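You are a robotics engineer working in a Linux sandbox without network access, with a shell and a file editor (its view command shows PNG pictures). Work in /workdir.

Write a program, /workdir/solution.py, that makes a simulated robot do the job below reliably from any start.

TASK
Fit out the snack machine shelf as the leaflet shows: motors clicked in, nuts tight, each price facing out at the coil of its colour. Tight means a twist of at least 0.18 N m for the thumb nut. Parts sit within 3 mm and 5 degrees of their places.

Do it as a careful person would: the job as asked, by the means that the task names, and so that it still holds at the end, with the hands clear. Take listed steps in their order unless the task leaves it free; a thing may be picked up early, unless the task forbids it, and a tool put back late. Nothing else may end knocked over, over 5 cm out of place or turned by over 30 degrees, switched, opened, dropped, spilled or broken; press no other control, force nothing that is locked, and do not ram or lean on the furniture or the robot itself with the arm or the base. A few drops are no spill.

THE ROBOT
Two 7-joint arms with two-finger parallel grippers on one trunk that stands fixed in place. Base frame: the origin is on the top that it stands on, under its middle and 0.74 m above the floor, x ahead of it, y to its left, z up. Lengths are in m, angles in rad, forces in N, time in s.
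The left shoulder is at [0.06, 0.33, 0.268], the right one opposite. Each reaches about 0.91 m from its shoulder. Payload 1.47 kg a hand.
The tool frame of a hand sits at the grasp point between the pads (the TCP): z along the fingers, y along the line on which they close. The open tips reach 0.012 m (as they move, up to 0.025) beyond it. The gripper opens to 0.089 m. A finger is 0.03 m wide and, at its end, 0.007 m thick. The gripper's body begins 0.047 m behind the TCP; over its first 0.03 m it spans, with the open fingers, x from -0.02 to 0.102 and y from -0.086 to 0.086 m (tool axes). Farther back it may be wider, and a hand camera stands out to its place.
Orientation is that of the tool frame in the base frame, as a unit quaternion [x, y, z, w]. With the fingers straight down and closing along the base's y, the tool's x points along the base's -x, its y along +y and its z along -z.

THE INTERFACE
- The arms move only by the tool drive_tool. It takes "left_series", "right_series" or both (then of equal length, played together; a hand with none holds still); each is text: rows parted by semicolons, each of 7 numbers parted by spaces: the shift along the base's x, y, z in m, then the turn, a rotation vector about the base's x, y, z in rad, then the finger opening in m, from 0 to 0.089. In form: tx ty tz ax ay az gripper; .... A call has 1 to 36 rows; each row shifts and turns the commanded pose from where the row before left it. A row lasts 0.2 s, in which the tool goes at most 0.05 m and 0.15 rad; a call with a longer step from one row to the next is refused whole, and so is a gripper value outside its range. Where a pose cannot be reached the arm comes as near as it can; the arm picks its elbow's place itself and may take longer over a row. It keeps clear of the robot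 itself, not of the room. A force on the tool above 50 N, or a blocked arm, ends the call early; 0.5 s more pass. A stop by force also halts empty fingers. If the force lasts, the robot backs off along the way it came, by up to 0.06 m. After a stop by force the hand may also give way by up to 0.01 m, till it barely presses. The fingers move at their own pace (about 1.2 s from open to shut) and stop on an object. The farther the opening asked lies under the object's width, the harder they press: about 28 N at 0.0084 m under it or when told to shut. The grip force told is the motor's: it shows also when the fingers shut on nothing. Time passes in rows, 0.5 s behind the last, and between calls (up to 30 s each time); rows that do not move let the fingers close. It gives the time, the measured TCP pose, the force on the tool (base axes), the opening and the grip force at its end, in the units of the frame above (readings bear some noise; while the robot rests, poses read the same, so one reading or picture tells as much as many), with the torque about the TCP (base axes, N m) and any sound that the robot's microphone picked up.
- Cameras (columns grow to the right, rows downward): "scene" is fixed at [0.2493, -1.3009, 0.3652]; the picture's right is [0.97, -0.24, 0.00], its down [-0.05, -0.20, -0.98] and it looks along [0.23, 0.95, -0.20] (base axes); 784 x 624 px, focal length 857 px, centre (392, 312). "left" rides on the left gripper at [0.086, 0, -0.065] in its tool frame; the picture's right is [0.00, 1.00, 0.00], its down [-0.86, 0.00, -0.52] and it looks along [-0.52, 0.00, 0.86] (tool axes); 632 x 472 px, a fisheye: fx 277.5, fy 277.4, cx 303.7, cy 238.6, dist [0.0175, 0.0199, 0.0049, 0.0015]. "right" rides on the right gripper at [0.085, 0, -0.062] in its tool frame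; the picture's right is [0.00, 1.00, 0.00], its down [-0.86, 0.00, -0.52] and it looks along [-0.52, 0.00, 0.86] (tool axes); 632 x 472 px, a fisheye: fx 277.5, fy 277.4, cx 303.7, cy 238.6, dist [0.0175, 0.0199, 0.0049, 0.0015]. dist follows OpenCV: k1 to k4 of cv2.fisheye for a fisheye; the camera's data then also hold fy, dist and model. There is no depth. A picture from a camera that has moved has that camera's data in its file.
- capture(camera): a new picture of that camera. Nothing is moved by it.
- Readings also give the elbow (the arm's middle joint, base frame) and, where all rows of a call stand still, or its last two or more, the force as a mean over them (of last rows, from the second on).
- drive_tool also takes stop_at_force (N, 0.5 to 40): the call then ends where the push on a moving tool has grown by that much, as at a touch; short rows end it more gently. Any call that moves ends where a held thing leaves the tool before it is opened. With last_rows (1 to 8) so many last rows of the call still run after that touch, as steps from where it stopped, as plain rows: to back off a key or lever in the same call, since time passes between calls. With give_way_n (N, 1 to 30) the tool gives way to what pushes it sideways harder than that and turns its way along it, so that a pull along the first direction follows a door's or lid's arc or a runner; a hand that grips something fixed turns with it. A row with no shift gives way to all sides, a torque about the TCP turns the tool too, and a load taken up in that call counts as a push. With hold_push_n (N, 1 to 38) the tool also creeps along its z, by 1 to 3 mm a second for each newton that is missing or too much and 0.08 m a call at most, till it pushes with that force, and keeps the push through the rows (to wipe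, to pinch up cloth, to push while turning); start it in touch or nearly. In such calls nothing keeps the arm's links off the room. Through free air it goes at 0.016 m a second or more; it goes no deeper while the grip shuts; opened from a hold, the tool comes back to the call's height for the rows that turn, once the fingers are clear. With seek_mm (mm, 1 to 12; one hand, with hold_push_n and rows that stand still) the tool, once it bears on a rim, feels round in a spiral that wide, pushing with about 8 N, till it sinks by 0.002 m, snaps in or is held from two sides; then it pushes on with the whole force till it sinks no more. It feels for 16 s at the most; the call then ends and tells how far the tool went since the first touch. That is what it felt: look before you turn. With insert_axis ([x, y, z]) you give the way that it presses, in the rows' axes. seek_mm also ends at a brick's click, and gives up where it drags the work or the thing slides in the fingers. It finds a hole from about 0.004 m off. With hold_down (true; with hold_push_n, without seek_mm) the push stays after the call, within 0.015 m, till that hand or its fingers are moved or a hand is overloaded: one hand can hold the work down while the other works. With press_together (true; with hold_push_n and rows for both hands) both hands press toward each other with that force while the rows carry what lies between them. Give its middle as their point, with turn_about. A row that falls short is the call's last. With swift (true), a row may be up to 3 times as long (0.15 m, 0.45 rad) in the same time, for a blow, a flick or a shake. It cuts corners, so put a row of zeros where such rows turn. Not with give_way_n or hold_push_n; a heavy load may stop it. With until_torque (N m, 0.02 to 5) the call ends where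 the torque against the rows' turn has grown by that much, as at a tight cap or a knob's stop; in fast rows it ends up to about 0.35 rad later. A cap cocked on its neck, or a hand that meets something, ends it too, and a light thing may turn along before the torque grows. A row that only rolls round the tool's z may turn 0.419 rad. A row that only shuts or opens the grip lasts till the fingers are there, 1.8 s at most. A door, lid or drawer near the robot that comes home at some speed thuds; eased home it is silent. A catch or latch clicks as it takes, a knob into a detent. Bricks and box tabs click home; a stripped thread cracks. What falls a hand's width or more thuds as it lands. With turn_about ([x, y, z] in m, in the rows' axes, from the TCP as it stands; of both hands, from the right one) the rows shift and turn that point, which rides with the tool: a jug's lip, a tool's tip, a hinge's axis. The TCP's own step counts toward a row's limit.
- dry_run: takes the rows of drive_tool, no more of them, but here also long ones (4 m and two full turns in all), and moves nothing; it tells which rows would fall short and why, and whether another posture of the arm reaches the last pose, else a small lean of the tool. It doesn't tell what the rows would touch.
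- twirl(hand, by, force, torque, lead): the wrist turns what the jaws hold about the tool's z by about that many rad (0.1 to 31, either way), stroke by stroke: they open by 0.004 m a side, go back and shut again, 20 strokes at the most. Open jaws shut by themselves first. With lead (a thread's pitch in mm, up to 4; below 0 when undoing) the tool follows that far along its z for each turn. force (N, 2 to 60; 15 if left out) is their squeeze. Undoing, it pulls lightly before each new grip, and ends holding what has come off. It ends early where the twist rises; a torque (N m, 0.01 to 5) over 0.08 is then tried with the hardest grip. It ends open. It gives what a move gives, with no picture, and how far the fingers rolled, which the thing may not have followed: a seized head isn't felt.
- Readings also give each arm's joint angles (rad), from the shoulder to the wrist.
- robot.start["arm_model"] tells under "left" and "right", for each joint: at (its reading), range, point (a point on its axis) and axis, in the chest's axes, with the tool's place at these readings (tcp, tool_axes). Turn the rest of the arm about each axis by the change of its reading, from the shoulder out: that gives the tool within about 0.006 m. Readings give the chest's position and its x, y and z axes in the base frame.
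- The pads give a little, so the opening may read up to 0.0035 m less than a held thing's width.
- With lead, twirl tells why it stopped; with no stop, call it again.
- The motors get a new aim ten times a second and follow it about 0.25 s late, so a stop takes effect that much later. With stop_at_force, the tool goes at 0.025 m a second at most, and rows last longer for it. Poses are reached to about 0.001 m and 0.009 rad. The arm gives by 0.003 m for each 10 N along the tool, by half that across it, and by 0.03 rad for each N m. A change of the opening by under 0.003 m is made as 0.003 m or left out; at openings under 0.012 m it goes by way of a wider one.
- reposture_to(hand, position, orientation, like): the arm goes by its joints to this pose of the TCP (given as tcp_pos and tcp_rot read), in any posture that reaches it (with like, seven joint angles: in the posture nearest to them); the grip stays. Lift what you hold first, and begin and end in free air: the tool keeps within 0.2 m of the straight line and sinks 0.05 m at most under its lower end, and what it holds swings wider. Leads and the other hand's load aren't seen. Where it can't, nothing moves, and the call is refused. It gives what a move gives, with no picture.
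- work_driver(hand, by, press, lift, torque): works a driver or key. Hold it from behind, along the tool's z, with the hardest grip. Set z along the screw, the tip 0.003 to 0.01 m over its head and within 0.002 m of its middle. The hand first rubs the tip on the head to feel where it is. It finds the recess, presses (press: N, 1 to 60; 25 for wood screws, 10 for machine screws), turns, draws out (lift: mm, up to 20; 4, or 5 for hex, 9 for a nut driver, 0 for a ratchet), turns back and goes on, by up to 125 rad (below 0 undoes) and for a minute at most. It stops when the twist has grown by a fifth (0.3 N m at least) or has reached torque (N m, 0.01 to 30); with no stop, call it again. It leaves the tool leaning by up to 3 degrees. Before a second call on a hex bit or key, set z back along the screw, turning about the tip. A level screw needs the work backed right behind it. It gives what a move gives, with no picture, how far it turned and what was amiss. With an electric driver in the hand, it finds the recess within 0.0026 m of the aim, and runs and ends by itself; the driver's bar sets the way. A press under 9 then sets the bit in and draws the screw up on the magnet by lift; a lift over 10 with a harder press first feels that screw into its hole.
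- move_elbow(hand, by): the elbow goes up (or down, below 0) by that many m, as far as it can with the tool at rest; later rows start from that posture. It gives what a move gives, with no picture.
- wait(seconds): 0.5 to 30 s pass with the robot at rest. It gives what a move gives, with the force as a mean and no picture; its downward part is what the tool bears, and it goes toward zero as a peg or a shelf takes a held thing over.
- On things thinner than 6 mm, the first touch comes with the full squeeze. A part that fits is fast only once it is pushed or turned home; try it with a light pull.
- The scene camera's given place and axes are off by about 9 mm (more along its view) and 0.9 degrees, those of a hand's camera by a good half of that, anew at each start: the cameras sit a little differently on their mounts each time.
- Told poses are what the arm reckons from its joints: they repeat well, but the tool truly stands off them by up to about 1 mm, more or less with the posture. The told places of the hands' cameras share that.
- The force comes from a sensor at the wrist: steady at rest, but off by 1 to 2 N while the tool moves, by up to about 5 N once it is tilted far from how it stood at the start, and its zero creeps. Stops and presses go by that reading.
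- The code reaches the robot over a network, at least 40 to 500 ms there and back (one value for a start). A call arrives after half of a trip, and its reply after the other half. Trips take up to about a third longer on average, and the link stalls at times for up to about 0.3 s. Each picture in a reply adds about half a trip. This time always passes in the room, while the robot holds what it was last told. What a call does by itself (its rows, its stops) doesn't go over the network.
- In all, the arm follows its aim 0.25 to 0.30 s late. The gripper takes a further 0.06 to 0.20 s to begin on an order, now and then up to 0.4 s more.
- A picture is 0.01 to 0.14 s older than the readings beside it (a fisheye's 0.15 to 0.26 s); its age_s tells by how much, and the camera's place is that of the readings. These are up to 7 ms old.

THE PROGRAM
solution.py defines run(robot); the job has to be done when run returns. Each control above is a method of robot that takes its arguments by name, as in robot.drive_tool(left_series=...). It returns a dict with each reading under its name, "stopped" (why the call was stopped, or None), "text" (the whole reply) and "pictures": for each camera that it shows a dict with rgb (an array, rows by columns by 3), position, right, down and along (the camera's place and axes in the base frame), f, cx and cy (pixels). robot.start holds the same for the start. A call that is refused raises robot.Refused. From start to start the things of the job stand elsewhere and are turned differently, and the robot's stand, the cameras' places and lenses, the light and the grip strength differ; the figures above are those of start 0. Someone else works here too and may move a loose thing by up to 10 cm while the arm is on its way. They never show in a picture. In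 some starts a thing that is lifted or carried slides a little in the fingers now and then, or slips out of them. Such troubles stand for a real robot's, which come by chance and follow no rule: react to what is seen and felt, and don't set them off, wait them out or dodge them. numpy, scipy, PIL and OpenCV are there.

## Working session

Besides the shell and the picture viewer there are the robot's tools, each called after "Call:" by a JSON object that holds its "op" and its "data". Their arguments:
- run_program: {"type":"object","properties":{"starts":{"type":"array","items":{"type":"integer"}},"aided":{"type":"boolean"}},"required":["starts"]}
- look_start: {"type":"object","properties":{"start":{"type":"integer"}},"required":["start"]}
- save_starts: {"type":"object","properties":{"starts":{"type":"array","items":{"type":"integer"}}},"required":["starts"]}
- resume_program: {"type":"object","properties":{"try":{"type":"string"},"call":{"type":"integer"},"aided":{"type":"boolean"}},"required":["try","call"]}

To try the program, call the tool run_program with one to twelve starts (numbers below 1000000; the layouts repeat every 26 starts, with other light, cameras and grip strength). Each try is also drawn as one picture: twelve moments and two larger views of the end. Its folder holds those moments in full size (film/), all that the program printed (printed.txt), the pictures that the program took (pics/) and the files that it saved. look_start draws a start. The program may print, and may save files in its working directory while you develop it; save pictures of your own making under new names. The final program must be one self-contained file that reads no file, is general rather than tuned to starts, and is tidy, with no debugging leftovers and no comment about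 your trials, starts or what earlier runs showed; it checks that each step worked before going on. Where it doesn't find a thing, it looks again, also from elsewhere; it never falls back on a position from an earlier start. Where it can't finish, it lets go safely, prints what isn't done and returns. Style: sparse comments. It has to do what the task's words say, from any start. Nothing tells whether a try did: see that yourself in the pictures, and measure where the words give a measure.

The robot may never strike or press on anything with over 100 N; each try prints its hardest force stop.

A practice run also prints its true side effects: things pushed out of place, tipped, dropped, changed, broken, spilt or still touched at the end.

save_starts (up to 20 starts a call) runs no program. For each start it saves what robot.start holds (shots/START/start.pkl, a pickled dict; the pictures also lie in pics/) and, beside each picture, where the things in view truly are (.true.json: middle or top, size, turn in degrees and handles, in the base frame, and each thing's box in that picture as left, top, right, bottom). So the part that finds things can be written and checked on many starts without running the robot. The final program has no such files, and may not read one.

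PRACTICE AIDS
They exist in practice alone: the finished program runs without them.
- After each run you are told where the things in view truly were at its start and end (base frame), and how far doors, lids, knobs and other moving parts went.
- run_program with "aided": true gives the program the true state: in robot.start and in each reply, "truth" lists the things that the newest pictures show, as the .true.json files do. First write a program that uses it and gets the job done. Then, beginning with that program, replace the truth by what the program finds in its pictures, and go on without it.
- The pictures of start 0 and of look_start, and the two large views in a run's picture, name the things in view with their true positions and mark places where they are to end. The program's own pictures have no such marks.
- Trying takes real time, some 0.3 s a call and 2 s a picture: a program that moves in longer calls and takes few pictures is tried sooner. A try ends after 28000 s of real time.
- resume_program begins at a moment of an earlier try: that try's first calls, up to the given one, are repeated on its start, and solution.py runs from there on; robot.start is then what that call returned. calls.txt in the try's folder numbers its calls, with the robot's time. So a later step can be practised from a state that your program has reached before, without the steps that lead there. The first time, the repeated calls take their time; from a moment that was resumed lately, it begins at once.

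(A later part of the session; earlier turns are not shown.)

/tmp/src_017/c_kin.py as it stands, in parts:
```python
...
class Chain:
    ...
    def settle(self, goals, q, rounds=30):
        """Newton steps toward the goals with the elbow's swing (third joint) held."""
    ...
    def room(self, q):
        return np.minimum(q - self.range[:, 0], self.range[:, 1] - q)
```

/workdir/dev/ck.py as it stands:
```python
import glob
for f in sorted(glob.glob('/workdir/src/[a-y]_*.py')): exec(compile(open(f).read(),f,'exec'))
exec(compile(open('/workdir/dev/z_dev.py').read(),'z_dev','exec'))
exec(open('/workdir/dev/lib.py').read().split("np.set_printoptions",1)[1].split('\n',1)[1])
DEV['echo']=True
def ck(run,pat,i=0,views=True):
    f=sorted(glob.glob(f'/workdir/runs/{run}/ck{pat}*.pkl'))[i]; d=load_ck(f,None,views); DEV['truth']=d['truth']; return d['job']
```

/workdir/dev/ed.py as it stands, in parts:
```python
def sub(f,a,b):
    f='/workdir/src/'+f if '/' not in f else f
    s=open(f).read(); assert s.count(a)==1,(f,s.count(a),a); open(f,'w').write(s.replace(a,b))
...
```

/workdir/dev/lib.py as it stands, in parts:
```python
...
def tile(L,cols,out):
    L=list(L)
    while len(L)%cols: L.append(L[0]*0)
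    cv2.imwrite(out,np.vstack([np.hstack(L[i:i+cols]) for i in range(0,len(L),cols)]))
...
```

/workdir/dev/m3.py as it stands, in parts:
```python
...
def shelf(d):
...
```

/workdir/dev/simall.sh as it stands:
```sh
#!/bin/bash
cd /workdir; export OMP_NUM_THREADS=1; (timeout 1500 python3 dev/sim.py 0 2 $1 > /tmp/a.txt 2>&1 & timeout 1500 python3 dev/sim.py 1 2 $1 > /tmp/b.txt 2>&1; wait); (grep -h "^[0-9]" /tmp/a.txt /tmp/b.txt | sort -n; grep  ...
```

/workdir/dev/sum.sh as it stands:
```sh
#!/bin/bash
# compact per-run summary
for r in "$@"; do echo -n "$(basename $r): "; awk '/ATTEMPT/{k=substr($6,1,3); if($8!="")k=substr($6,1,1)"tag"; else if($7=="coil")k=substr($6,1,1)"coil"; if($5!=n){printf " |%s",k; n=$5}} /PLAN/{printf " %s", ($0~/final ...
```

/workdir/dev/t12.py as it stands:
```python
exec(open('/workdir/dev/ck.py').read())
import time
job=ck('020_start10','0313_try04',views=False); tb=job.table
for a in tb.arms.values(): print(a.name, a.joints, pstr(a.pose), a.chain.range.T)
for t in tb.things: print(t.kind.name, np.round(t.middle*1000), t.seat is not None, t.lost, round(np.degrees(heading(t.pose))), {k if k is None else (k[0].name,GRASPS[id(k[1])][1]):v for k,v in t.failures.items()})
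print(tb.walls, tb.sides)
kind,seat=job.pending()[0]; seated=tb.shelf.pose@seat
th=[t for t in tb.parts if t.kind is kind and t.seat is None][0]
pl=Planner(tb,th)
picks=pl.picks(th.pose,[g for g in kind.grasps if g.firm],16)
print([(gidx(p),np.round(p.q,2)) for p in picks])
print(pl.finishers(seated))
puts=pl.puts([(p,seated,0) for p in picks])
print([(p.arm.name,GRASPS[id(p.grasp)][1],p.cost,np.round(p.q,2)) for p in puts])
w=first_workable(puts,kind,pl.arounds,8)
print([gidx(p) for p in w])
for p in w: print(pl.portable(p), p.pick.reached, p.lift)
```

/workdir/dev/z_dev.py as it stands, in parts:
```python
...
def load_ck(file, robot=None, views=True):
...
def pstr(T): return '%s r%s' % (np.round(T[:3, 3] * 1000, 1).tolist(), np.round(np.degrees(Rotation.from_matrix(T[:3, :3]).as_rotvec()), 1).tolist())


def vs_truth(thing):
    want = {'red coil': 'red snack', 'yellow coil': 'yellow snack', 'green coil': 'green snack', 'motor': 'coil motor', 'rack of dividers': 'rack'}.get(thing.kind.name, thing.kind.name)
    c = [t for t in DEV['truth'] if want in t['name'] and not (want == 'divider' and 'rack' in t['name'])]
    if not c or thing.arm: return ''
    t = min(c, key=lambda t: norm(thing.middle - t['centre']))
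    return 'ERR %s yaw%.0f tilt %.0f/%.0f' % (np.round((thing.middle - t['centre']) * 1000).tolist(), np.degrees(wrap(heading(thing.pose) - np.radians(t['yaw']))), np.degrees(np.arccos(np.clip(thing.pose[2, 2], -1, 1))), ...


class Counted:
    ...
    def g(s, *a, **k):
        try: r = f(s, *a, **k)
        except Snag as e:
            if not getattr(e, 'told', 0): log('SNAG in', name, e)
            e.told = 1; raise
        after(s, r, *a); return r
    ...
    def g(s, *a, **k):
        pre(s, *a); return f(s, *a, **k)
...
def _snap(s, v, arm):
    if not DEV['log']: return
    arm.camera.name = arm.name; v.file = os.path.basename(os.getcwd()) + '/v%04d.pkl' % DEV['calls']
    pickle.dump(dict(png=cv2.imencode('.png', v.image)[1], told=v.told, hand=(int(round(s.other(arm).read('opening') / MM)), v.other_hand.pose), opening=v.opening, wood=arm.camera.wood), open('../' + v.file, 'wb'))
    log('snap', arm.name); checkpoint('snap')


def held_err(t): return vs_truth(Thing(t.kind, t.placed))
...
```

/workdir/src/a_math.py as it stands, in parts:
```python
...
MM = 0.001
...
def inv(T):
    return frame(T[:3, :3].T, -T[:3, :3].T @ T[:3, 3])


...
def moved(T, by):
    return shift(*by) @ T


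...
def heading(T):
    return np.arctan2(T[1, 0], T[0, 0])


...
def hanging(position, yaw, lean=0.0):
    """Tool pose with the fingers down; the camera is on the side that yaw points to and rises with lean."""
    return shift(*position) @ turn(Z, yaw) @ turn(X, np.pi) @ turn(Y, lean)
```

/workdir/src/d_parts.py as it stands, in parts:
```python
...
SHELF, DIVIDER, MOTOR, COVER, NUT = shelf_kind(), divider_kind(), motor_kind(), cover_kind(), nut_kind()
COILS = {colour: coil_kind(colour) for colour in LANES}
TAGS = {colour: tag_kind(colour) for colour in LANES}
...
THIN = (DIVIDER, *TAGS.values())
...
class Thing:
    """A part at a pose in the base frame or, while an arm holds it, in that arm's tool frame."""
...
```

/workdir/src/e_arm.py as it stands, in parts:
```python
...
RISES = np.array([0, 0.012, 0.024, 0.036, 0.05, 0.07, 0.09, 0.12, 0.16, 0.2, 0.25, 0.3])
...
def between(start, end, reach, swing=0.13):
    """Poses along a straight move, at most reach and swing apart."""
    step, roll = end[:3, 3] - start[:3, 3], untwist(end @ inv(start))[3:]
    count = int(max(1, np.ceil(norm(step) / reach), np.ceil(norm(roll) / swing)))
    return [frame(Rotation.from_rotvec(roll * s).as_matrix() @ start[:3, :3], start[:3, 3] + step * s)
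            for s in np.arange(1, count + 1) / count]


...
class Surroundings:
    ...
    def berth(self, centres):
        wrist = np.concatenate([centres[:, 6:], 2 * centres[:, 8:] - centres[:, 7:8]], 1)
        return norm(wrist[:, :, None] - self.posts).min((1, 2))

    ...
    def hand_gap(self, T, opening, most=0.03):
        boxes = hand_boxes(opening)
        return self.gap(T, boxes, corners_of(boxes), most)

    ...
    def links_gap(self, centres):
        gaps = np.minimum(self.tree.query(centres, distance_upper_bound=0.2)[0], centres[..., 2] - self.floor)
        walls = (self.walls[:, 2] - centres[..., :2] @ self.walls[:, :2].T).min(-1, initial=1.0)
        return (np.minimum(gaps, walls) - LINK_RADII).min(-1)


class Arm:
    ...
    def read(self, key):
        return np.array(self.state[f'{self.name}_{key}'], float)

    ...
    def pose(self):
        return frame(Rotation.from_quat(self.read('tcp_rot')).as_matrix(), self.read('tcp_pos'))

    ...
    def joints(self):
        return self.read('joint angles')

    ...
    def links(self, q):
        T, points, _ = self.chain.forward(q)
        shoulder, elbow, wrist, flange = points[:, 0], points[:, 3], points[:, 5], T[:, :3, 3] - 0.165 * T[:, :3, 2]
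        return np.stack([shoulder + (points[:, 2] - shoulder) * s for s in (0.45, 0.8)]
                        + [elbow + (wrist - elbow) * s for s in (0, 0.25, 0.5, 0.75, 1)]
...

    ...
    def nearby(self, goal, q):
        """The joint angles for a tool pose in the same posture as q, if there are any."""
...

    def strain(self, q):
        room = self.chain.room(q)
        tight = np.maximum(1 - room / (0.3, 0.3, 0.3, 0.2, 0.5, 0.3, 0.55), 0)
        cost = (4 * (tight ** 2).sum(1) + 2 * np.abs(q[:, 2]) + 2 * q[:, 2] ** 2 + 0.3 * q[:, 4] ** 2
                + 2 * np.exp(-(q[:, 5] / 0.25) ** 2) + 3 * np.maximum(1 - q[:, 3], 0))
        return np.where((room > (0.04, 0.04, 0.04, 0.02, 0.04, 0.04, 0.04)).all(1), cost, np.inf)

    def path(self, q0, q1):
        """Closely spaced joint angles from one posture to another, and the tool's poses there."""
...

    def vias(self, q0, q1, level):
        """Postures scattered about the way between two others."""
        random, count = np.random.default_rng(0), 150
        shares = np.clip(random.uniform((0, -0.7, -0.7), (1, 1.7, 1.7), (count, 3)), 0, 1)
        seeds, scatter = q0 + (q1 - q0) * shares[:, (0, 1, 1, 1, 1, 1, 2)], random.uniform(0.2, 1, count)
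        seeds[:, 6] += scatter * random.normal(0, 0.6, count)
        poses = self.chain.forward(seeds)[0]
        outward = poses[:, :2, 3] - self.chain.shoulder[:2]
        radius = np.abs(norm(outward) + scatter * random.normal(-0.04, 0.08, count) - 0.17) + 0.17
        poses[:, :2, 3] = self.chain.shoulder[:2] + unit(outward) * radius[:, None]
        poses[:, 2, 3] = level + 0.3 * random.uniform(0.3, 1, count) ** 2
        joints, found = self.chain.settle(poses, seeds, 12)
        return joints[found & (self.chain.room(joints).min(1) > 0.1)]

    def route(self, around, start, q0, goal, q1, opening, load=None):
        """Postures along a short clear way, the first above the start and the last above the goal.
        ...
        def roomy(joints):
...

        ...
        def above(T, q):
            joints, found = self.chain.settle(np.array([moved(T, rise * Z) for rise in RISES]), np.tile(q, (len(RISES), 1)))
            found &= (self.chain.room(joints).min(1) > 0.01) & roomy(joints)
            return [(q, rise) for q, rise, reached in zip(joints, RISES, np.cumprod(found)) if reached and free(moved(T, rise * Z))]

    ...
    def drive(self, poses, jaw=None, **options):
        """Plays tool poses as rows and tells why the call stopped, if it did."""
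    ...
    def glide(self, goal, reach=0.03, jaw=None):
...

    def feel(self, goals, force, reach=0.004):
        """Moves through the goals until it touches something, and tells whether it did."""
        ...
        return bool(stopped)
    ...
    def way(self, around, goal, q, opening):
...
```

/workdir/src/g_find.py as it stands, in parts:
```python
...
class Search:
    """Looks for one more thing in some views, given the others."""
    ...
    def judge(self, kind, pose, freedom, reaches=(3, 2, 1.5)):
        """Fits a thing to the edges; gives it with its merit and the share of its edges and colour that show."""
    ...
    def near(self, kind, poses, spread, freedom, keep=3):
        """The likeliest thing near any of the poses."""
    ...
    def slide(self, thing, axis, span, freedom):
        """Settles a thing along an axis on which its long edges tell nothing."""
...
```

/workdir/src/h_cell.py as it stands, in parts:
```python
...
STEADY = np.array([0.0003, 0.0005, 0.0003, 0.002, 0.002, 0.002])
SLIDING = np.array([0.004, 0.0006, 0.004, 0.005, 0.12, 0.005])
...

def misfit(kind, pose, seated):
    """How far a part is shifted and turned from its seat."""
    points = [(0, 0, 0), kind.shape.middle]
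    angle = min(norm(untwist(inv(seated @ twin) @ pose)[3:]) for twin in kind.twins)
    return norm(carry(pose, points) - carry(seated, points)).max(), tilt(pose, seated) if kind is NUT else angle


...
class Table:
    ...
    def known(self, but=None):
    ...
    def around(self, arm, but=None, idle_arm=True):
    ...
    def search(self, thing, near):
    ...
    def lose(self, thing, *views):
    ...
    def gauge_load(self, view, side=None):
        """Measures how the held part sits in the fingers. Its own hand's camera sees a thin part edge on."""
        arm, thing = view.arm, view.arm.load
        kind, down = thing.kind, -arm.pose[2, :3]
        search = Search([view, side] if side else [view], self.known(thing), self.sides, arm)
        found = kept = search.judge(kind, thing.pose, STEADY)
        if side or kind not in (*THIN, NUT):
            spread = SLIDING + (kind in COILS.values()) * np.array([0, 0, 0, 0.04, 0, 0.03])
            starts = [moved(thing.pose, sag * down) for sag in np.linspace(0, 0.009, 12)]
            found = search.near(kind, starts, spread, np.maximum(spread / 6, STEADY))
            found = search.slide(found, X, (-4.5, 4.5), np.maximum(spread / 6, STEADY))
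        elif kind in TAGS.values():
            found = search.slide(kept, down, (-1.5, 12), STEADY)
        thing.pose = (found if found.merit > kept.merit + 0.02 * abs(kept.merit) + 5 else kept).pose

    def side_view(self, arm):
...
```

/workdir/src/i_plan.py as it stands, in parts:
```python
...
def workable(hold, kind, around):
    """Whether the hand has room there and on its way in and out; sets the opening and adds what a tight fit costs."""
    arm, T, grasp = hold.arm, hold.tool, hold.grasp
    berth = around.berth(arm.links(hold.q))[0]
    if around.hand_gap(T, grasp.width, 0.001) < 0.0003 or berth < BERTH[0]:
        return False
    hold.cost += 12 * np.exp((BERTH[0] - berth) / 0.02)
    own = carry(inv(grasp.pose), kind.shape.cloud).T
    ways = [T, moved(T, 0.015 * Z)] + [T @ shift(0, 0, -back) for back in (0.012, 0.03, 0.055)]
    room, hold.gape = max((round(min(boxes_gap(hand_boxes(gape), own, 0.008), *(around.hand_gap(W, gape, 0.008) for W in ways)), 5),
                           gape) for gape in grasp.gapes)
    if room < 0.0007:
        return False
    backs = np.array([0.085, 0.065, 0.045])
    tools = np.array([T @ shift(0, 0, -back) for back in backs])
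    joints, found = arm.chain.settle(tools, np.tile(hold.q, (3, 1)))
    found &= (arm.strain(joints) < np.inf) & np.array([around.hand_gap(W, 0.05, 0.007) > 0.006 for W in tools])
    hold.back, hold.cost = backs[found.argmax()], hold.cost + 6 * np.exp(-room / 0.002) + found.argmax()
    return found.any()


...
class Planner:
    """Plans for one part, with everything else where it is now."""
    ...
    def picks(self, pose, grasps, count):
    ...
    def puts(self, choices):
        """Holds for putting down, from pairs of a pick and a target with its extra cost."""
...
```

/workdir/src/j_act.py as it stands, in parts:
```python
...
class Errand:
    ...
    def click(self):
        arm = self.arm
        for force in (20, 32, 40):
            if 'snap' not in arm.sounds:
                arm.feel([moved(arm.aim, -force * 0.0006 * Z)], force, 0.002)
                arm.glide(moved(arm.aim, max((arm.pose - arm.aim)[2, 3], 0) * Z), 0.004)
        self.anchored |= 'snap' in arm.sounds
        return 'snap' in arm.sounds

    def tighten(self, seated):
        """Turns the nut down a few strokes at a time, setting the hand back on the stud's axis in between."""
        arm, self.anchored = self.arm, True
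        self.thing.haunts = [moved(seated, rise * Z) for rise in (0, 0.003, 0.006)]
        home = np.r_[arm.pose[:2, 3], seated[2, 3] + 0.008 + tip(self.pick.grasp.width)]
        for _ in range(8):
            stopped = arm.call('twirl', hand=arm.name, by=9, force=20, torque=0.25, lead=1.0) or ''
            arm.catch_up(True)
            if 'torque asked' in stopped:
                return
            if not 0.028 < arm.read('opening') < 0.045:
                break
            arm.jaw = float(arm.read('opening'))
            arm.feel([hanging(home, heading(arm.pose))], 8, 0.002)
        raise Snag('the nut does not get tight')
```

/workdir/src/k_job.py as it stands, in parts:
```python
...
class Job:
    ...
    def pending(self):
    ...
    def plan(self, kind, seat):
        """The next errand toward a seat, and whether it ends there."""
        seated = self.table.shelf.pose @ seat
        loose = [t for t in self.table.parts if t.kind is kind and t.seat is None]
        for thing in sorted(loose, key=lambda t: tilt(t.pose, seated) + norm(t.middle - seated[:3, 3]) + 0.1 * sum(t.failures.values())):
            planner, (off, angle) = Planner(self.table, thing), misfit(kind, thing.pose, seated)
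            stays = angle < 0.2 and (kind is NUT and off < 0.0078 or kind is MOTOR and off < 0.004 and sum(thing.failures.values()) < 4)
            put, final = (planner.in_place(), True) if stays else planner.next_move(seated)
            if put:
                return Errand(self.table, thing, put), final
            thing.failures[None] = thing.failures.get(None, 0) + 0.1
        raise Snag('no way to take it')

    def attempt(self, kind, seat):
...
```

```bash
cd /workdir; dev/sum.sh runs/020_*; grep -n "ATTEMPT [234] \|gauge_load\|lower short\|seek" runs/020_start8/log.txt | awk -F: '{print $2 $3 $4 $5}' | awk '$1>130 && $1<400' | cut -c1-200 | head -50
```

```text
020_start1:  |div Fi |div Fi |mot r F |mot r F |mot r r F |rcoil Fi |ycoil F [take:the grasp missed@292] Fi |gcoil Fi |cov Fi |thu Fi |thu Fi |rtag Fi |ytag Fi |gtag Fi END t1250 c120 226
020_start10:  |div Fi |div F 19.7 Sii |mot r F 5.6 k [insert:arm fell short@175] [bring:no clear way@176] [bring:no clear way@177] [bring:no clear way@178] F |mot r r [bring:no clear way@227] r [size_up:something has moved@242] r F 8.0 k |mot r [plan:to take it@313] [plan:to take it@313] [plan:to take it@313] [plan:to take it@313] [plan:to take it@313] [plan:to take it@313] [plan:to take it@313] [plan:to take it@313] [plan:to take it@313] [plan:to take it@313] [plan:to take it@313] [plan:to take it@313] [plan:to take it@313] END t782 c504 228
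020_start12:  |div Fii |div Fi |mot r r r F |mot r F |mot r F |rcoil Fi |ycoil Fi |gcoil Fi |cov Fi |thu Fi |thu Fi |rtag Fi |ytag Fii |gtag F [size_up:something has moved@488] Fii END t1436 c138 224
020_start4:  |div Fi |div Fi |mot r r F |mot r F |mot r F |rcoil Fi |ycoil Fi |gcoil Fi |cov Fi |thu Fi |thu F [tighten:not get tight@389] F |rtag Fii |ytag Fii |gtag Fi END t1311 c200 224
020_start7:  |div Fi |div Fii |mot F |mot r F |mot r [bring:the measured one@199] r r [size_up:something has moved@225] r F |rcoil Fi |ycoil Fi |gcoil F 9.2i |cov Fi |thu Fi |thu F [tighten:not get tight@412] F |rtag Fii |ytag F 8.6 Si |gtag Fii END t1370 c149 225
020_start8:  |div F [bring:the measured one@73] Fi |div Fi |mot F |mot r 2.4 F [size_up:something has moved@174] F 12.4 k 12.5 k S 11.5 k S 7.7 k |mot r F |rcoil Fi |ycoil Fi |gcoil Fi |cov Fi |thu Fi |thu Fiii [verify:in its seat@421] F |rtag Fi |ytag Fi |gtag Fi END t1396 c116 226
142 t329 c74 gauge_load  [-0.1  0.  -0.1] [-0.0, -0.0, -0.0] ERR [0.0, 0.0, -0.0] yaw0 tilt 0/1
145 t336 c74 lower short 1.2 off [-0.   0.8  1.2]
152 t348 c74 ATTEMPT 3 motor
164 t386 c83 gauge_load  [-1.3 -0.1 -0.7] [0.3, -13.5, 0.3] ERR [-1.0, 0.0, 1.0] yaw-0 tilt 13/1
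167 t392 c83 lower short 2.4 off [-0.3 -0.1  2.4]
170 t397 c83 ATTEMPT 3 motor
174 t403 c84 ATTEMPT 3 motor
185 t425 c85 gauge_load  [2.9 0.1 0.4] [0.0, -1.2, -0.0] ERR [-1.0, -3.0, 5.0] yaw0 tilt 2/0
190 t434 c85 lower short 12.4 off [-1.3  1.7 12.4]
191 t434 c85   . drive r 5r {'hold_push_n' 10, 'seek_mm' 4} [497.1, -308.2, 81.7] F [-0.9, -0.1, 2.1] op 23.9  stopped in row 5 (right hand) it sank and bears again, or is held from two sides; the com
195 t444 c85 gauge_load  [ 0.  -0.1  0. ] [0.0, -0.0, -0.0] ERR [-1.0, -2.0, 4.0] yaw-0 tilt 1/2
198 t450 c85 lower short 12.5 off [ 0.   0.3 12.5]
199 t450 c85   . drive r 5r {'hold_push_n' 10, 'seek_mm' 4} [497.8, -309.4, 81.4] F [-1.0, 0.3, 1.3] op 23.9  stopped in row 5 (right hand) it sank and bears again, or is held from two sides; the comm
209 t473 c87 gauge_load SIDE [-0.9 -0.   0.7] [0.1, -0.6, -0.0] ERR [-1.0, -1.0, 4.0] yaw0 tilt 1/0
212 t480 c87 lower short 11.5 off [-0.2  0.4 11.5]
213 t480 c87   . drive r 5r {'hold_push_n' 10, 'seek_mm' 4} [497.7, -310.3, 81.1] F [-0.8, 0.1, 1.3] op 23.9  stopped in row 5 (right hand) it sank and bears again, or is held from two sides; the comm
223 t500 c89 gauge_load SIDE [0.  0.2 3.6] [-0.7, 1.7, 0.4] ERR [-0.0, -2.0, -0.0] yaw-0 tilt 1/0
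226 t506 c89 lower short 7.7 off [0.3 0.5 7.7]
227 t506 c89   . drive r 5r {'hold_push_n' 10, 'seek_mm' 4} [497.1, -310.8, 80.6] F [-0.4, 0.6, 1.3] op 23.9  stopped in row 5 (right hand) it sank and bears again, or is held from two sides; the comm
234 t523 c89 ATTEMPT 4 motor
246 t557 c98 gauge_load  [0.3 0.1 0.2] [-0.0, -0.0, 0.0] ERR [-0.0, -0.0, -0.0] yaw-0 tilt 0/0
249 t563 c98 lower short -0.0 off [ 0.3 -0.3 -0. ]
252 t568 c98 ATTEMPT 4 motor
264 t593 c99 gauge_load  [ 0. -0. -0.] [0.0, -0.0, -0.0] ERR [-0.0, -0.0, 0.0] yaw0 tilt 0/0
267 t600 c99 lower short 1.5 off [-0.   0.6  1.5]
287 t646 c101 gauge_load  [-0.7  0.2  0.1] [-0.4, -1.1, 1.5] ERR [0.0, 0.0, -0.0] yaw0 tilt 1/1
290 t655 c101 lower short 0.0 off [-0.7  0.   0. ]
307 t687 c103 gauge_load  [-0.4  0.1 -0. ] [-0.6, 1.3, 1.2] ERR [-0.0, 1.0, -0.0] yaw-0 tilt 1/0
310 t697 c103 lower short 0.0 off [0.  0.3 0. ]
327 t727 c104 gauge_load  [ 0.3  0.4 -0.2] [-1.0, -0.5, 0.8] ERR [-0.0, 0.0, -1.0] yaw0 tilt 2/1
330 t737 c104 lower short 0.1 off [-0.5  0.7  0.1]
347 t768 c106 gauge_load  [ 0.8  0.2 -0.2] [-0.0, -0.3, 0.0] ERR [-0.0, -0.0, 0.0] yaw0 tilt 0/0
350 t774 c106 lower short 0.3 off [-0.1  0.5  0.3]
367 t806 c108 gauge_load  [-0.2  0.1 -0.1] [-0.0, 0.0, -0.0] ERR [-1.0, 0.0, -0.0] yaw155 tilt 0/0
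370 t812 c108 lower short -0.4 off [ 0.1  0.3 -0.4]
396 t1023 c109 gauge_load  [-0.1  0.  -0.1] [0.0, 0.0, -0.0] ERR [-0.0, 0.0, 0.0] yaw37 tilt 0/0
399 t1029 c109 lower short -0.1 off [-0.2  0.4 -0.1]
```

```bash
cd /workdir; sed -n 245,256p src/g_find.py; cat dev/held.py | head -40; cat > dev/t13.py <<'EOF'
exec(open('/workdir/dev/ck.py').read())
job=ck('020_start8','0185_snap'); tb=job.table; v=tb.views[-1]; arm=v.arm; th=arm.load; kind=th.kind
s=Search([v],tb.known(th),tb.sides,arm); down=-arm.pose[2,:3]
print(down, held_err(th))
def show(t,tag):
    p=th.pose; u=Thing(kind,arm.pose@t.pose); print(tag,'m%.0f e%.2f c%.2f'%(t.merit,t.edge_share,t.colour_share),np.round((t.middle-th.middle)*1000,1),pstr(t.pose@inv(p)).split(' r')[1],vs_truth(u))
for sag in np.arange(0,10,1.5):
    show(s.judge(kind,moved(th.pose,sag*MM*down),np.array([.0005,.0005,.0005,.003,.03,.003])),'sag%.1f'%sag)
for x in (1.5,3,4.5):
    show(s.judge(kind,moved(th.pose,x*MM*X),np.array([.0005,.0005,.0005,.003,.03,.003])),'x%.1f'%x)
EOF
OMP_NUM_THREADS=1 python3 dev/t13.py
```

```text
    def slide(self, thing, axis, span, freedom):
        """Settles a thing along an axis on which its long edges tell nothing."""
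        kind, steps = thing.kind, np.arange(span[0], span[1] + 0.1, 1.5) * MM
        trials = [self.judge(kind, moved(thing.pose, step * axis), freedom, (2, 1.5)) for step in steps]
        merits = np.array([t.merit for t in trials])
        weights = np.exp((merits - merits.max()) / (2 + 0.015 * abs(merits.max())))
        best = trials[merits.argmax()]
        along = np.array([(t.middle - best.middle) @ axis for t in trials])
        return self.judge(kind, moved(best.pose, np.average(along, weights=weights * (np.abs(along) < 4 * MM)) * axis), freedom, (2, 1.5))

    def buried(self, kind, pose):
exec(open('/workdir/dev/ck.py').read())
for run in sys.argv[1:]:
    last=None
    for f in sorted(glob.glob(f'/workdir/runs/{run}/ck*_snap.pkl')):
        d=load_ck(f,None,False); DEV['truth']=d['truth']
        for a in d['job'].table.arms.values():
            if a.load:
                t=Thing(a.load.kind,a.pose@a.load.pose); want={'red coil': 'red snack', 'yellow coil': 'yellow snack', 'green coil': 'green snack', 'motor': 'coil motor'}.get(t.kind.name,t.kind.name)
                c=min([u for u in d['truth'] if want in u['name'] and 'rack' not in u['name']],key=lambda u:norm(t.middle-u['centre']))
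                e=(c['centre']-t.middle)@a.pose[:3,:3]*1000; s='%s %s true-model(tool) %s tilt %.0f/%.0f'%(os.path.basename(f)[2:6],t.kind.name,e.round(),np.degrees(np.arccos(min(t.pose[2,2],1))),c['tilt'])
                if norm(e)>2 or abs(np.degrees(np.arccos(min(t.pose[2,2],1)))-c['tilt'])>1.6: print(run,s)
[ 0. -0.  1.] ERR [-0.0, 0.0, 5.0] yaw0 tilt 1/0
sag0.0 m252 e0.33 c0.42 [ 0.3 -0.1  0.2] [-0.0, -0.8, -0.0] ERR [-0.0, -0.0, 5.0] yaw0 tilt 1/0
sag1.5 m280 e0.39 c0.43 [ 0.4 -0.2  1.7] [-0.1, 0.8, -0.0] ERR [-0.0, -0.0, 3.0] yaw0 tilt 0/0
sag3.0 m383 e0.66 c0.47 [ 0.7 -0.1  3.7] [0.0, -0.3, -0.0] ERR [-0.0, -1.0, 1.0] yaw0 tilt 1/0
sag4.5 m394 e0.70 c0.48 [ 0.4 -0.1  4.5] [0.0, 0.1, -0.0] ERR [-0.0, -0.0, 0.0] yaw0 tilt 1/0
sag6.0 m389 e0.68 c0.48 [-0.   0.   5.5] [0.0, 0.5, -0.0] ERR [-0.0, 0.0, -0.0] yaw0 tilt 0/0
sag7.5 m298 e0.44 c0.43 [-0.2 -0.1  7.3] [0.0, -1.0, -0.0] ERR [-0.0, 0.0, -2.0] yaw0 tilt 2/0
sag9.0 m265 e0.39 c0.40 [-0.7 -0.2  8.6] [0.0, -1.5, -0.0] ERR [-0.0, 1.0, -4.0] yaw0 tilt 2/0
x1.5 m283 e0.39 c0.42 [ 1.9 -0.6  0.3] [-0.0, 1.3, -0.0] ERR [0.0, -2.0, 5.0] yaw0 tilt 1/0
x3.0 m319 e0.46 c0.45 [3.  0.1 0.1] [0.0, -1.4, -0.0] ERR [-1.0, -3.0, 5.0] yaw0 tilt 2/0
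x4.5 m295 e0.39 c0.43 [ 4.   0.2 -0.3] [0.0, -0.4, 0.0] ERR [-1.0, -4.0, 5.0] yaw0 tilt 1/0
```

```bash
cd /workdir; cp -r src /tmp/src_020; cat > /tmp/e1.py <<'EOF'
exec(open('/workdir/dev/ed.py').read())
sub('e_arm', "+ 2 * np.exp(-(q[:, 5] / 0.25) ** 2) + 3 * np.maximum(1 - q[:, 3], 0))", "+ 4 * np.exp(-(q[:, 5] / 0.25) ** 2) + 2 * (q[:, 5] < 0) + 3 * np.maximum(1 - q[:, 3], 0))")
sub('e_arm', "return np.where((room > (0.04, 0.04, 0.04, 0.02, 0.04, 0.04, 0.04)).all(1), cost, np.inf)", "return np.where(room.min(1) > 0.05, cost, np.inf)")
sub('e_arm', "found &= (self.chain.room(joints).min(1) > 0.01) & roomy(joints)", "found = found & (self.chain.room(joints).min(1) > 0.01) & roomy(joints) | (RISES == 0)")
sub('i_plan', """    found &= (arm.strain(joints) < np.inf) & np.array([around.hand_gap(W, 0.05, 0.007) > 0.006 for W in tools])
    hold.back, hold.cost = backs[found.argmax()], hold.cost + 6 * np.exp(-room / 0.002) + found.argmax()
    return found.any()
""", """    found &= [around.hand_gap(W, 0.05, 0.007) > 0.006 for W in tools]
    extra = np.maximum(arm.strain(joints) - arm.strain(hold.q[None]), 0) + 6 * (joints[:, 5] * hold.q[5] < 0) + (0, 1, 2)
    extra[~found] = np.inf
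    hold.back, hold.cost = backs[extra.argmin()], hold.cost + 6 * np.exp(-room / 0.002) + extra.min()
    return hold.cost < np.inf
""")
sub('j_act', "arm.glide(moved(arm.aim, max((arm.pose - arm.aim)[2, 3], 0) * Z), 0.004)", "arm.drive(between(arm.aim, moved(arm.aim, max((arm.pose - arm.aim)[2, 3], 0) * Z), 0.004))")
sub('j_act', """            if not 0.028 < arm.read('opening') < 0.045:
                break
            arm.jaw = float(arm.read('opening'))
            arm.feel([hanging(home, heading(arm.pose))], 8, 0.002)
""", """            if arm.read('opening') < 0.028:
                break
            arm.jaw = min(float(arm.read('opening')), 0.039)
            arm.feel([hanging(home, heading(arm.pose))], 8, 0.002)
""")
sub('h_cell', """        found = kept = search.judge(kind, thing.pose, STEADY)
        if side or kind not in (*THIN, NUT):
            spread = SLIDING + (kind in COILS.values()) * np.array([0, 0, 0, 0.04, 0, 0.03])
            starts = [moved(thing.pose, sag * down) for sag in np.linspace(0, 0.009, 12)]
            found = search.near(kind, starts, spread, np.maximum(spread / 6, STEADY))
            found = search.slide(found, X, (-4.5, 4.5), np.maximum(spread / 6, STEADY))
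        elif kind in TAGS.values():
            found = search.slide(kept, down, (-1.5, 12), STEADY)
        thing.pose = (found if found.merit > kept.merit + 0.02 * abs(kept.merit) + 5 else kept).pose
""", """        kept = search.judge(kind, thing.pose, STEADY)
        if side or kind not in (DIVIDER, NUT):
            kept = clearly_better(search.slide(kept, down, (-1.5, 12), STEADY), kept)
        if side or kind not in (*THIN, NUT):
            spread = SLIDING + (kind in COILS.values()) * np.array([0, 0, 0, 0.04, 0, 0.03])
            starts = [kept.pose] * 3 + [moved(thing.pose, sag * down) for sag in np.linspace(0, 0.009, 10)]
            found = search.near(kind, starts, spread, np.maximum(spread / 6, STEADY))
            kept = clearly_better(search.slide(found, X, (-4.5, 4.5), np.maximum(spread / 6, STEADY)), kept)
        thing.pose = kept.pose
""")
sub('h_cell', """def misfit(kind, pose, seated):""", """def clearly_better(new, old):
    return new if new.merit > old.merit + 0.02 * abs(old.merit) + 5 else old


def misfit(kind, pose, seated):""")
sub('k_job', """            thing.failures[None] = thing.failures.get(None, 0) + 0.1
""", """            thing.failures[None] = thing.failures.get(None, 0) + 0.1
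            self.table.lose(thing)
""")
EOF
cat dev/ed.py; python3 /tmp/e1.py; OMP_NUM_THREADS=1 python3 dev/t12.py | tail -4; awk '$1>=480 && $1<=500' runs/020_start12/log.txt | grep -v "snap \(left\|right\)" | cut -c1-200
```

```text
def sub(f,a,b):
    f='/workdir/src/'+f if '/' not in f else f
    s=open(f).read(); assert s.count(a)==1,(f,s.count(a),a); open(f,'w').write(s.replace(a,b))
def cut(f,a,z,b):
    """replace from the start of a up to (not including) z"""
    f='/workdir/src/'+f if '/' not in f else f
    s=open(f).read(); assert s.count(a)==1,(f,s.count(a),a); i=s.index(a); j=len(s) if z is None else s.index(z,i+1); open(f,'w').write(s[:i]+b+s[j:])
[('right', 0, np.float64(3.960364823977242), array([ 0.5 , -0.56,  0.  ,  3.04, -0.  ,  0.67,  2.11])), ('right', 1, np.float64(3.9666819474685053), array([ 0.5 , -0.56,  0.  ,  3.04, -0.  ,  0.67, -1.03]))]
['right g0 c5.3 gape44 back85', 'right g1 c5.3 gape44 back85']
False False 0.052000000000000005
False False 0.052000000000000005
480 t1375 c135 gauge_shelf 0.56 [0.7, -0.3, 0.0] r[-0.0, -0.0, 0.0] view [ 0.4 -0.1  0.4]
480 t1375 c135 inspect yellow price tag m131 l-1 e0.68 c0.28 x102  ERR [-0.0, -1.0, -1.0] yaw179 tilt 180/0 off [-0.5 -0.5 -0.4] [1.3, 179.7, 0.1]
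481 t1375 c135   . repos r 1r  [243.6, -229.7, 111.6] F [-0.1, 0.0, -0.1] op 88.7   
482 t1378 c135   . drive r 2r  [244.0, -229.5, 111.7] F [-0.2, 0.1, -0.2] op 88.7   
484 t1380 c136 inspect yellow price tag m305 l-1 e0.76 c0.36 x270  ERR [-0.0, -0.0, -1.0] yaw0 tilt 0/0 off [-0.6 -0.3 -0.1] [-0.3, -0.1, -0.2]
484 t1380 c136 ATTEMPT 13 green price tag
484 t1380 c136 PLAN green price tag final pick right g5 c1.0 gape25 back85 put right g5 c2.7 gape17 back85 lift32
485 t1380 c136   . repos r 1r  [573.7, -362.0, 129.1] F [-0.7, 0.1, 0.0] op 88.7   
486 t1384 c136   . drive r 2r  [573.4, -361.6, 129.3] F [-0.2, 0.0, -0.2] op 49.9   
488 t1387 c136 refit True green price tag [0.0, -0.0, 0.1] [-5.9  2.2 -0. ] ERR [-6.0, 3.0, -0.0] yaw0 tilt 0/0
488 t1387 c136 SNAG in size_up something has moved
488 t1387 c136 ATTEMPT 13 green price tag
488 t1387 c136 PLAN green price tag final pick right g5 c1.0 gape25 back85 put right g5 c2.6 gape17 back85 lift32
489 t1387 c137   . drive r 5r  [567.5, -359.2, 129.6] F [-0.2, 0.0, -0.1] op 49.9   
491 t1392 c137 refit True green price tag [0.0, -0.0, -0.9] [ 3.6 -2.2 -0. ] ERR [-2.0, 0.0, -0.0] yaw-1 tilt 0/0
492 t1392 c137   . drive r 1r  [567.5, -359.2, 129.5] F [-0.2, 0.0, -0.1] op 24.9   
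493 t1394 c137   . drive r 16r {'stop_at_force': 5} [552.9, -350.7, 72.8] F [-0.4, 0.0, -0.3] op 24.9   
494 t1398 c137   . drive r 13r {'stop_at_force': 5} [546.4, -345.9, 49.5] F [-0.2, 0.0, -0.1] op 24.9   
495 t1401 c137   . drive r 1r  [546.3, -346.1, 49.5] F [-0.3, -0.1, -0.2] op 5.2   
496 t1403 c137   . drive r 4r {'stop_at_force': 14} [546.9, -346.1, 61.0] F [-0.2, 0.0, -0.4] op 5.2   
497 t1405 c137   . drive r 13r  [282.3, -248.8, 85.6] F [-0.2, -0.1, -0.2] op 4.9   
499 t1410 c137 gauge_load  [ 0.  -0.2  0. ] [-0.0, -0.0, 0.0] ERR [-1.0, 1.0, 0.0] yaw0 tilt 0/1
499 t1410 c137 gauge_shelf 0.64 [-1.0, 0.2, 0.0] r[0.0, -0.0, 0.0] view [0.1 0.  0. ]
500 t1410 c137   . drive r 1r  [281.9, -247.9, 85.9] F [-0.5, -0.2, -0.3] op 4.9   Traceback (most recent call last):
  File "/tmp/e1.py", line 2, in <module>
    sub('e_arm', "+ 2 * np.exp(-(q[:, 5] / 0.25) ** 2) + 3 * np.maximum(1 - q[:, 3], 0))", "+ 4 * np.exp(-(q[:, 5] / 0.25) ** 2) + 2 * (q[:, 5] < 0) + 3 * np.maximum(1 - q[:, 3], 0))")
    ~~~^^^^^^^^^^^^^^^^^^^^^^^^^^^^^^^^^^^^^^^^^^^^^^^^^^^^^^^^^^^^^^^^^^^^^^^^^^^^^^^^^^^^^^^^^^^^^^^^^^^^^^^^^^^^^^^^^^^^^^^^^^^^^^^^^^^^^^^^^^^^^^^^^^^^^^^^^^^^^^^^^^^^^^^^^^^^^^^^^
  File "<string>", line 3, in sub
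FileNotFoundError: [Errno 2] No such file or directory: '/workdir/src/e_arm'
```

```bash
cd /workdir; sed -i -E "s/sub\('([a-z]_[a-z]+)'/sub('\1.py'/" /tmp/e1.py; python3 /tmp/e1.py; OMP_NUM_THREADS=1 python3 dev/t12.py | tail -4; cat > dev/t13.py <<'EOF'
exec(open('/workdir/dev/ck.py').read())
job=ck('020_start8','0185_snap'); tb=job.table; v=tb.views[-1]
tb.gauge_load(v)
for run in ('020_start1','020_start7'):
  for f in sorted(glob.glob(f'/workdir/runs/{run}/ck*_snap.pkl')):
    d=load_ck(f,None,False)
    if any(a.load for a in d['job'].table.arms.values()):
        job=ck(run,os.path.basename(f)[2:-4]); tb=job.table; v=tb.views[-1]
        if v.arm.load: print(os.path.basename(f),v.arm.load.kind.name,end=' '); tb.gauge_load(v)
EOF
OMP_NUM_THREADS=1 python3 dev/t13.py
```

```text
[('right', 0, np.float64(3.969102032674625), array([ 0.5 , -0.56,  0.  ,  3.04, -0.  ,  0.67,  2.11])), ('right', 1, np.float64(3.9754168430880714), array([ 0.5 , -0.56,  0.  ,  3.04, -0.  ,  0.67, -1.03]))]
['right g0 c5.3 gape44 back85', 'right g1 c5.3 gape44 back85']
False False 0.052000000000000005
False False 0.052000000000000005
gauge_load  [ 0.4 -0.   4.5] [0.0, 0.0, -0.0] ERR [-0.0, -0.0, 0.0] yaw0 tilt 1/0
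ck0081_snap.pkl divider gauge_load  [-0. -0. -0.] [-0.0, 0.0, -0.0] ERR [-1.0, -0.0, 0.0] yaw0 tilt 0/0
ck0106_snap.pkl divider gauge_load  [-0.  0. -0.] [0.0, 0.0, -0.0] ERR [-1.0, -1.0, 0.0] yaw-1 tilt 0/0
ck0130_snap.pkl motor gauge_load  [-0.7  0.   0.8] [-0.0, -0.4, 0.0] ERR [-2.0, 0.0, -0.0] yaw-0 tilt 0/0
ck0148_snap.pkl motor gauge_load  [0.3 0.1 0.1] [0.0, -0.0, 0.0] ERR [-0.0, -1.0, 0.0] yaw0 tilt 0/0
ck0170_snap.pkl motor gauge_load  [-0.5  0.1  0.6] [-0.0, -1.8, 0.0] ERR [-2.0, -0.0, 0.0] yaw-0 tilt 2/0
ck0188_snap.pkl motor gauge_load  [-0.   0.1 -0.1] [-0.0, 0.0, 0.0] ERR [-0.0, -1.0, -0.0] yaw-0 tilt 1/0
ck0210_snap.pkl motor gauge_load  [-0.1  0.1  1.1] [-0.0, 0.8, 0.0] ERR [-0.0, 1.0, -1.0] yaw0 tilt 91/90
ck0230_snap.pkl motor gauge_load  [-0.9 -0.   1. ] [0.0, -1.9, -0.0] ERR [-1.0, 1.0, 0.0] yaw1 tilt 2/0
ck0248_snap.pkl motor gauge_load  [ 0.3  0.1 -0. ] [-0.0, 0.0, 0.0] ERR [0.0, -0.0, 0.0] yaw-0 tilt 0/0
ck0272_snap.pkl red coil gauge_load  [0.  0.2 0. ] [-0.5, 1.9, 1.6] ERR [0.0, -1.0, -0.0] yaw0 tilt 2/0
ck0309_snap.pkl yellow coil gauge_load  [ 0.3 -0.1 -0.1] [0.2, -0.0, 1.3] ERR [0.0, -1.0, -1.0] yaw0 tilt 1/1
ck0329_snap.pkl green coil gauge_load  [-0.3 -0.5 -0.2] [1.1, 5.4, 1.0] ERR [0.0, -1.0, -0.0] yaw0 tilt 5/2
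ck0349_snap.pkl cover gauge_load  [-0.2  0.3  0.1] [-0.3, 0.0, 0.2] ERR [-0.0, -1.0, -1.0] yaw179 tilt 0/0
ck0369_snap.pkl thumb nut gauge_load  [-0.1  0.  -0. ] [-0.0, -0.0, 0.0] ERR [-1.0, -1.0, -0.0] yaw143 tilt 0/0
ck0399_snap.pkl thumb nut gauge_load  [-0.1  0.1 -0.1] [0.0, 0.0, 0.0] ERR [0.0, -1.0, -0.0] yaw140 tilt 0/0
ck0428_snap.pkl red price tag gauge_load  [-0.   0.2 -0. ] [-0.0, 0.0, 0.0] ERR [0.0, -0.0, -0.0] yaw0 tilt 0/0
ck0450_snap.pkl yellow price tag gauge_load  [-0.   0.1  0. ] [-0.0, -0.0, 0.0] ERR [-1.0, -0.0, -0.0] yaw1 tilt 0/0
ck0472_snap.pkl green price tag gauge_load  [ 0.  -0.1  0. ] [-0.0, -0.0, -0.0] ERR [-1.0, -0.0, 0.0] yaw0 tilt 0/0
ck0082_snap.pkl divider gauge_load  [0.  0.1 0. ] [-0.0, -0.0, -0.0] ERR [0.0, 0.0, 0.0] yaw0 tilt 0/0
ck0110_snap.pkl divider gauge_load  [ 0.  -0.2 -0. ] [0.0, 0.0, -0.0] ERR [-0.0, -1.0, -0.0] yaw-0 tilt 1/1
ck0141_snap.pkl motor gauge_load  [-0.  0. -0.] [-0.0, -0.0, -0.0] ERR [0.0, 0.0, -0.0] yaw-0 tilt 0/0
ck0163_snap.pkl motor gauge_load  [-0.8  0.   1.2] [0.0, -0.9, -0.0] ERR [-1.0, -0.0, -1.0] yaw0 tilt 1/1
ck0181_snap.pkl motor gauge_load  [0.3 0.1 0.2] [-0.0, -0.0, 0.0] ERR [-0.0, -0.0, -0.0] yaw0 tilt 0/0
ck0215_snap.pkl motor gauge_load  [-0.2  0.  -0.3] [0.0, 0.0, -0.0] ERR [1.0, 0.0, -0.0] yaw-1 tilt 90/90
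ck0238_snap.pkl motor gauge_load  [-0.8 -0.1  1.1] [0.0, -1.2, -0.1] ERR [-2.0, -0.0, -0.0] yaw0 tilt 1/0
ck0256_snap.pkl motor gauge_load  [0.1 0.1 0.1] [0.0, -0.0, -0.0] ERR [-0.0, 0.0, -0.0] yaw0 tilt 0/0
ck0281_snap.pkl red coil gauge_load  [-1.6  0.4  1. ] [-1.9, -6.7, 1.0] ERR [0.0, -0.0, -1.0] yaw1 tilt 7/4
ck0303_snap.pkl yellow coil gauge_load  [-0.1 -0.1 -0.8] [0.3, 0.5, 0.7] ERR [0.0, -0.0, -0.0] yaw0 tilt 0/0
ck0325_snap.pkl green coil gauge_load  [-0.4  0.3 -0.4] [-0.4, -22.8, 1.2] ERR [1.0, 1.0, -0.0] yaw-1 tilt 23/4
ck0333_snap.pkl green coil gauge_load  [ 0.3 -0.3  0.4] [0.2, 0.0, 0.2] ERR [1.0, -0.0, -1.0] yaw-0 tilt 0/13
ck0353_snap.pkl cover gauge_load  [-0.6  0.3  0.7] [-0.0, -0.1, 0.1] ERR [-0.0, -0.0, -0.0] yaw180 tilt 0/0
ck0373_snap.pkl thumb nut gauge_load  [-0.3  0.1 -0.2] [0.0, 0.0, 0.0] ERR [-1.0, 0.0, -0.0] yaw-97 tilt 0/0
ck0402_snap.pkl thumb nut gauge_load  [-0.1  0.1 -0.1] [0.0, 0.0, -0.0] ERR [-0.0, -0.0, -0.0] yaw-173 tilt 0/0
ck0456_snap.pkl red price tag gauge_load  [0.  0.2 0. ] [-0.0, -0.0, 0.0] ERR [-1.0, -0.0, -0.0] yaw0 tilt 0/0
ck0484_snap.pkl yellow price tag gauge_load  [1.  0.2 2.8] [0.0, 0.0, -0.0] ERR [-3.0, 3.0, -3.0] yaw-0 tilt 0/0
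ck0498_snap.pkl yellow price tag gauge_load  [-0.  0. -0.] [-0.0, 0.0, 0.0] ERR [-3.0, 3.0, -3.0] yaw0 tilt 0/1
ck0522_snap.pkl green price tag gauge_load  [-0.   0.2 -0. ] [-0.0, 0.0, 0.0] ERR [-0.0, -0.0, -0.0] yaw-0 tilt 0/0
```

```bash
cd /workdir; cat > dev/t13.py <<'EOF'
exec(open('/workdir/dev/ck.py').read())
job=ck('020_start10','0313_try04',views=False); tb=job.table; a=tb.arms['right']
ar=tb.around(a,idle_arm=False); q0=a.joints
print(ar.hand_gap(a.aim,.089), ar.hand_gap(a.aim,.064), ar.links_gap(a.links(q0)), a.links(q0))
joints,found=a.chain.settle(np.array([moved(a.aim,r*Z) for r in RISES]),np.tile(q0,(len(RISES),1)))
for q,f,r in zip(joints,found,RISES): print(r,f,q,ar.hand_gap(moved(a.aim,r*Z),.089))
EOF
OMP_NUM_THREADS=1 python3 dev/t13.py
```

```text
0.029999999742334086 0.029999999742334086 [0.09] [[[ 0.13 -0.22  0.3 ]
  [ 0.18 -0.13  0.32]
  [ 0.25 -0.11  0.33]
  [ 0.22 -0.19  0.3 ]
  [ 0.2  -0.27  0.28]
  [ 0.17 -0.35  0.26]
  [ 0.14 -0.43  0.24]
  [ 0.21 -0.43  0.2 ]
  [ 0.2  -0.49  0.16]]]
0.0 True [ 1.03  1.38 -1.45  3.15 -0.67 -0.49  2.22] 0.029999999742334086
0.012 True [ 1.07  1.21 -1.45  3.19 -0.36 -0.4   1.9 ] 0.029999999742334086
0.024 True [ 1.13  1.09 -1.45  3.22 -0.09 -0.34  1.64] 0.029999999742334086
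0.036 True [ 1.19  1.01 -1.45  3.23  0.17 -0.29  1.41] 0.029999999742334086
0.05 True [ 1.27  0.95 -1.45  3.23  0.47 -0.24  1.15] 0.029999999742334086
0.07 True [ 1.37  0.94 -1.45  3.2   0.9  -0.14  0.77] 0.029999999742334086
0.09 True [ 1.46  1.13 -1.45  3.14  1.31  0.09  0.4 ] 0.029999999742334086
0.12 True [ 1.55  1.74 -1.45  3.11  1.49  0.71  0.24] 0.029999999742334086
0.16 True [ 1.46  2.67 -1.45  3.07  1.66  1.61  0.09] 0.029999999742334086
0.2 False [ 1.19  3.67 -1.45  3.1   2.09  2.54  0.22] 0.029999999742334086
0.25 False [ 1.23  3.9  -1.45  3.07  1.94  2.68  0.01] 0.029999999742334086
0.3 False [ 1.25  3.91 -1.45  3.05  1.85  2.58 -0.12] 0.029999999742334086
```

```bash
cd /workdir; cat >> dev/t13.py <<'EOF'
kind,seat=job.pending()[0]; seated=tb.shelf.pose@seat
th=[t for t in tb.parts if t.kind is kind and t.seat is None][0]
pl=Planner(tb,th); p=pl.picks(th.pose,[g for g in kind.grasps if g.firm],16)[0]
q1=a.nearby(p.poised,p.q); print(q1)
ar=tb.around(a,idle_arm=False)
js,ps=a.path(q0,q1); print([round(ar.hand_gap(T,.089)*1000) for T in ps]); print(np.round(ps[::4,:3,3]*1000)); print(ar.links_gap(a.links(js)), ar.berth(a.links(js)))
v=a.vias(q0,q1,.08); print(len(v))
print(a.way(ar,p.poised,q1,.089))
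put=pl.puts([(p,seated,0)])[0]; workable(put,kind,pl.arounds[a]); put.lift=.052
print(a.nearby(put.hover,put.q), a.route(pl.arounds[a],p.tool,p.q,put.hover,a.nearby(put.hover,put.q),p.grasp.width,(kind,inv(p.grasp.pose))))
EOF
OMP_NUM_THREADS=1 python3 dev/t13.py | tail -n +22
```

```text
[-1.3  -0.12  0.    2.4   0.    0.86  1.99]
[30, 30, 30, 29, 18, 8, -3, -13, -23, -32, -42, -50, -59, -67, -74, -80, -86, -92, -96, -100, -103, -105, -106, -107, -106, -105, -102, -99, -95, -89, -83, -76, -68, -59, -49, -38, -27, -14, -1, 0, 0, 0, 3, 20, 30, 30, 30, 30]
[[ 178. -632.   81.]
 [ 138. -635.   40.]
 [ 108. -625.    2.]
 [  92. -608.  -33.]
 [  91. -591.  -59.]
 [ 103. -578.  -76.]
 [ 125. -575.  -80.]
 [ 151. -584.  -69.]
 [ 174. -606.  -45.]
 [ 188. -637.   -6.]
 [ 190. -671.   45.]
 [ 180. -701.  106.]]
[0.09 0.09 0.09 0.08 0.08 0.07 0.06 0.05 0.05 0.04 0.03 0.03 0.02 0.02 0.02 0.01 0.01 0.01 0.01 0.01 0.01 0.01 0.01 0.01 0.01 0.02 0.02 0.02 0.03 0.04 0.04 0.05 0.06 0.06 0.06 0.06 0.07 0.07 0.08
 0.09 0.11 0.12 0.13 0.15 0.22 0.24 0.25 0.27] [0.77 0.77 0.78 0.78 0.78 0.79 0.79 0.79 0.8  0.8  0.8  0.8  0.81 0.81 0.81 0.82 0.82 0.82 0.83 0.83 0.83 0.84 0.84 0.85 0.86 0.86 0.87 0.87 0.88 0.89 0.9  0.9  0.91 0.92 0.93 0.93 0.94 0.95 0.95
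 0.96 0.96 0.97 0.97 0.98 0.98 0.98 0.99 0.99]
82
None
[ 0.5  -0.74  0.    2.96 -0.    0.92  2.11] [array([-1.3 ,  0.  ,  0.  ,  2.47,  0.  ,  0.67,  1.99]), array([ 0.5 , -0.81,  0.  ,  2.89, -0.  ,  1.07,  2.11])]
```

```bash
cd /workdir; cat > /tmp/e1.py <<'EOF'
exec(open('/workdir/dev/ed.py').read())
sub('e_arm.py', '''        """Postures scattered about the way between two others."""''', '''        """Postures scattered about the way between two others, and about the first if that is cramped."""''')
sub('e_arm.py', """        return joints[found & (self.chain.room(joints).min(1) > 0.1)]
""", """        joints = np.vstack([joints[found], q0 + random.normal(0, 0.45, (count * (self.strain(q0[None])[0] > 8), 7))])
        return joints[self.chain.room(joints).min(1) > 0.1]
""")
EOF
python3 /tmp/e1.py; time OMP_NUM_THREADS=1 python3 dev/t13.py | tail -n 4;  OMP_NUM_THREADS=1 python3 dev/t12.py | tail -2; grep -n RESUME dev/mk.sh; cat dev/mk.sh dev/build.sh
```

```text
 0.96 0.96 0.97 0.97 0.98 0.98 0.98 0.99 0.99]
137
[array([ 1.03,  1.38, -1.45,  3.15, -0.67, -0.49,  2.22]), array([ 0.57,  0.67, -2.45,  2.62, -1.02, -0.51,  1.34]), array([-1.3 , -0.12,  0.  ,  2.4 ,  0.  ,  0.86,  1.99])]
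[ 0.5  -0.74  0.    2.96 -0.    0.92  2.11] [array([-1.3 ,  0.  ,  0.  ,  2.47,  0.  ,  0.67,  1.99]), array([ 0.5 , -0.81,  0.  ,  2.89, -0.  ,  1.07,  2.11])]
True True 0.052000000000000005
True True 0.052000000000000005
3:[ -n "$1" ] && echo "RESUME = '/workdir/$1'" >> solution.py
#!/bin/bash
cd /workdir; cat src/[a-y]_*.py dev/z_dev.py > solution.py
[ -n "$1" ] && echo "RESUME = '/workdir/$1'" >> solution.py
python3 -m py_compile solution.py
#!/bin/bash
cd /workdir; cat "$@" > solution.py; python3 -m py_compile solution.py
real	0m1.918s
user	0m1.811s
sys	0m0.093s
```

```bash
cd /workdir; dev/mk.sh; time dev/simall.sh
```

```text
Still running in the background as job /tmp/bash_jobs.1000/db95edc4f558 (pid 6885).
```

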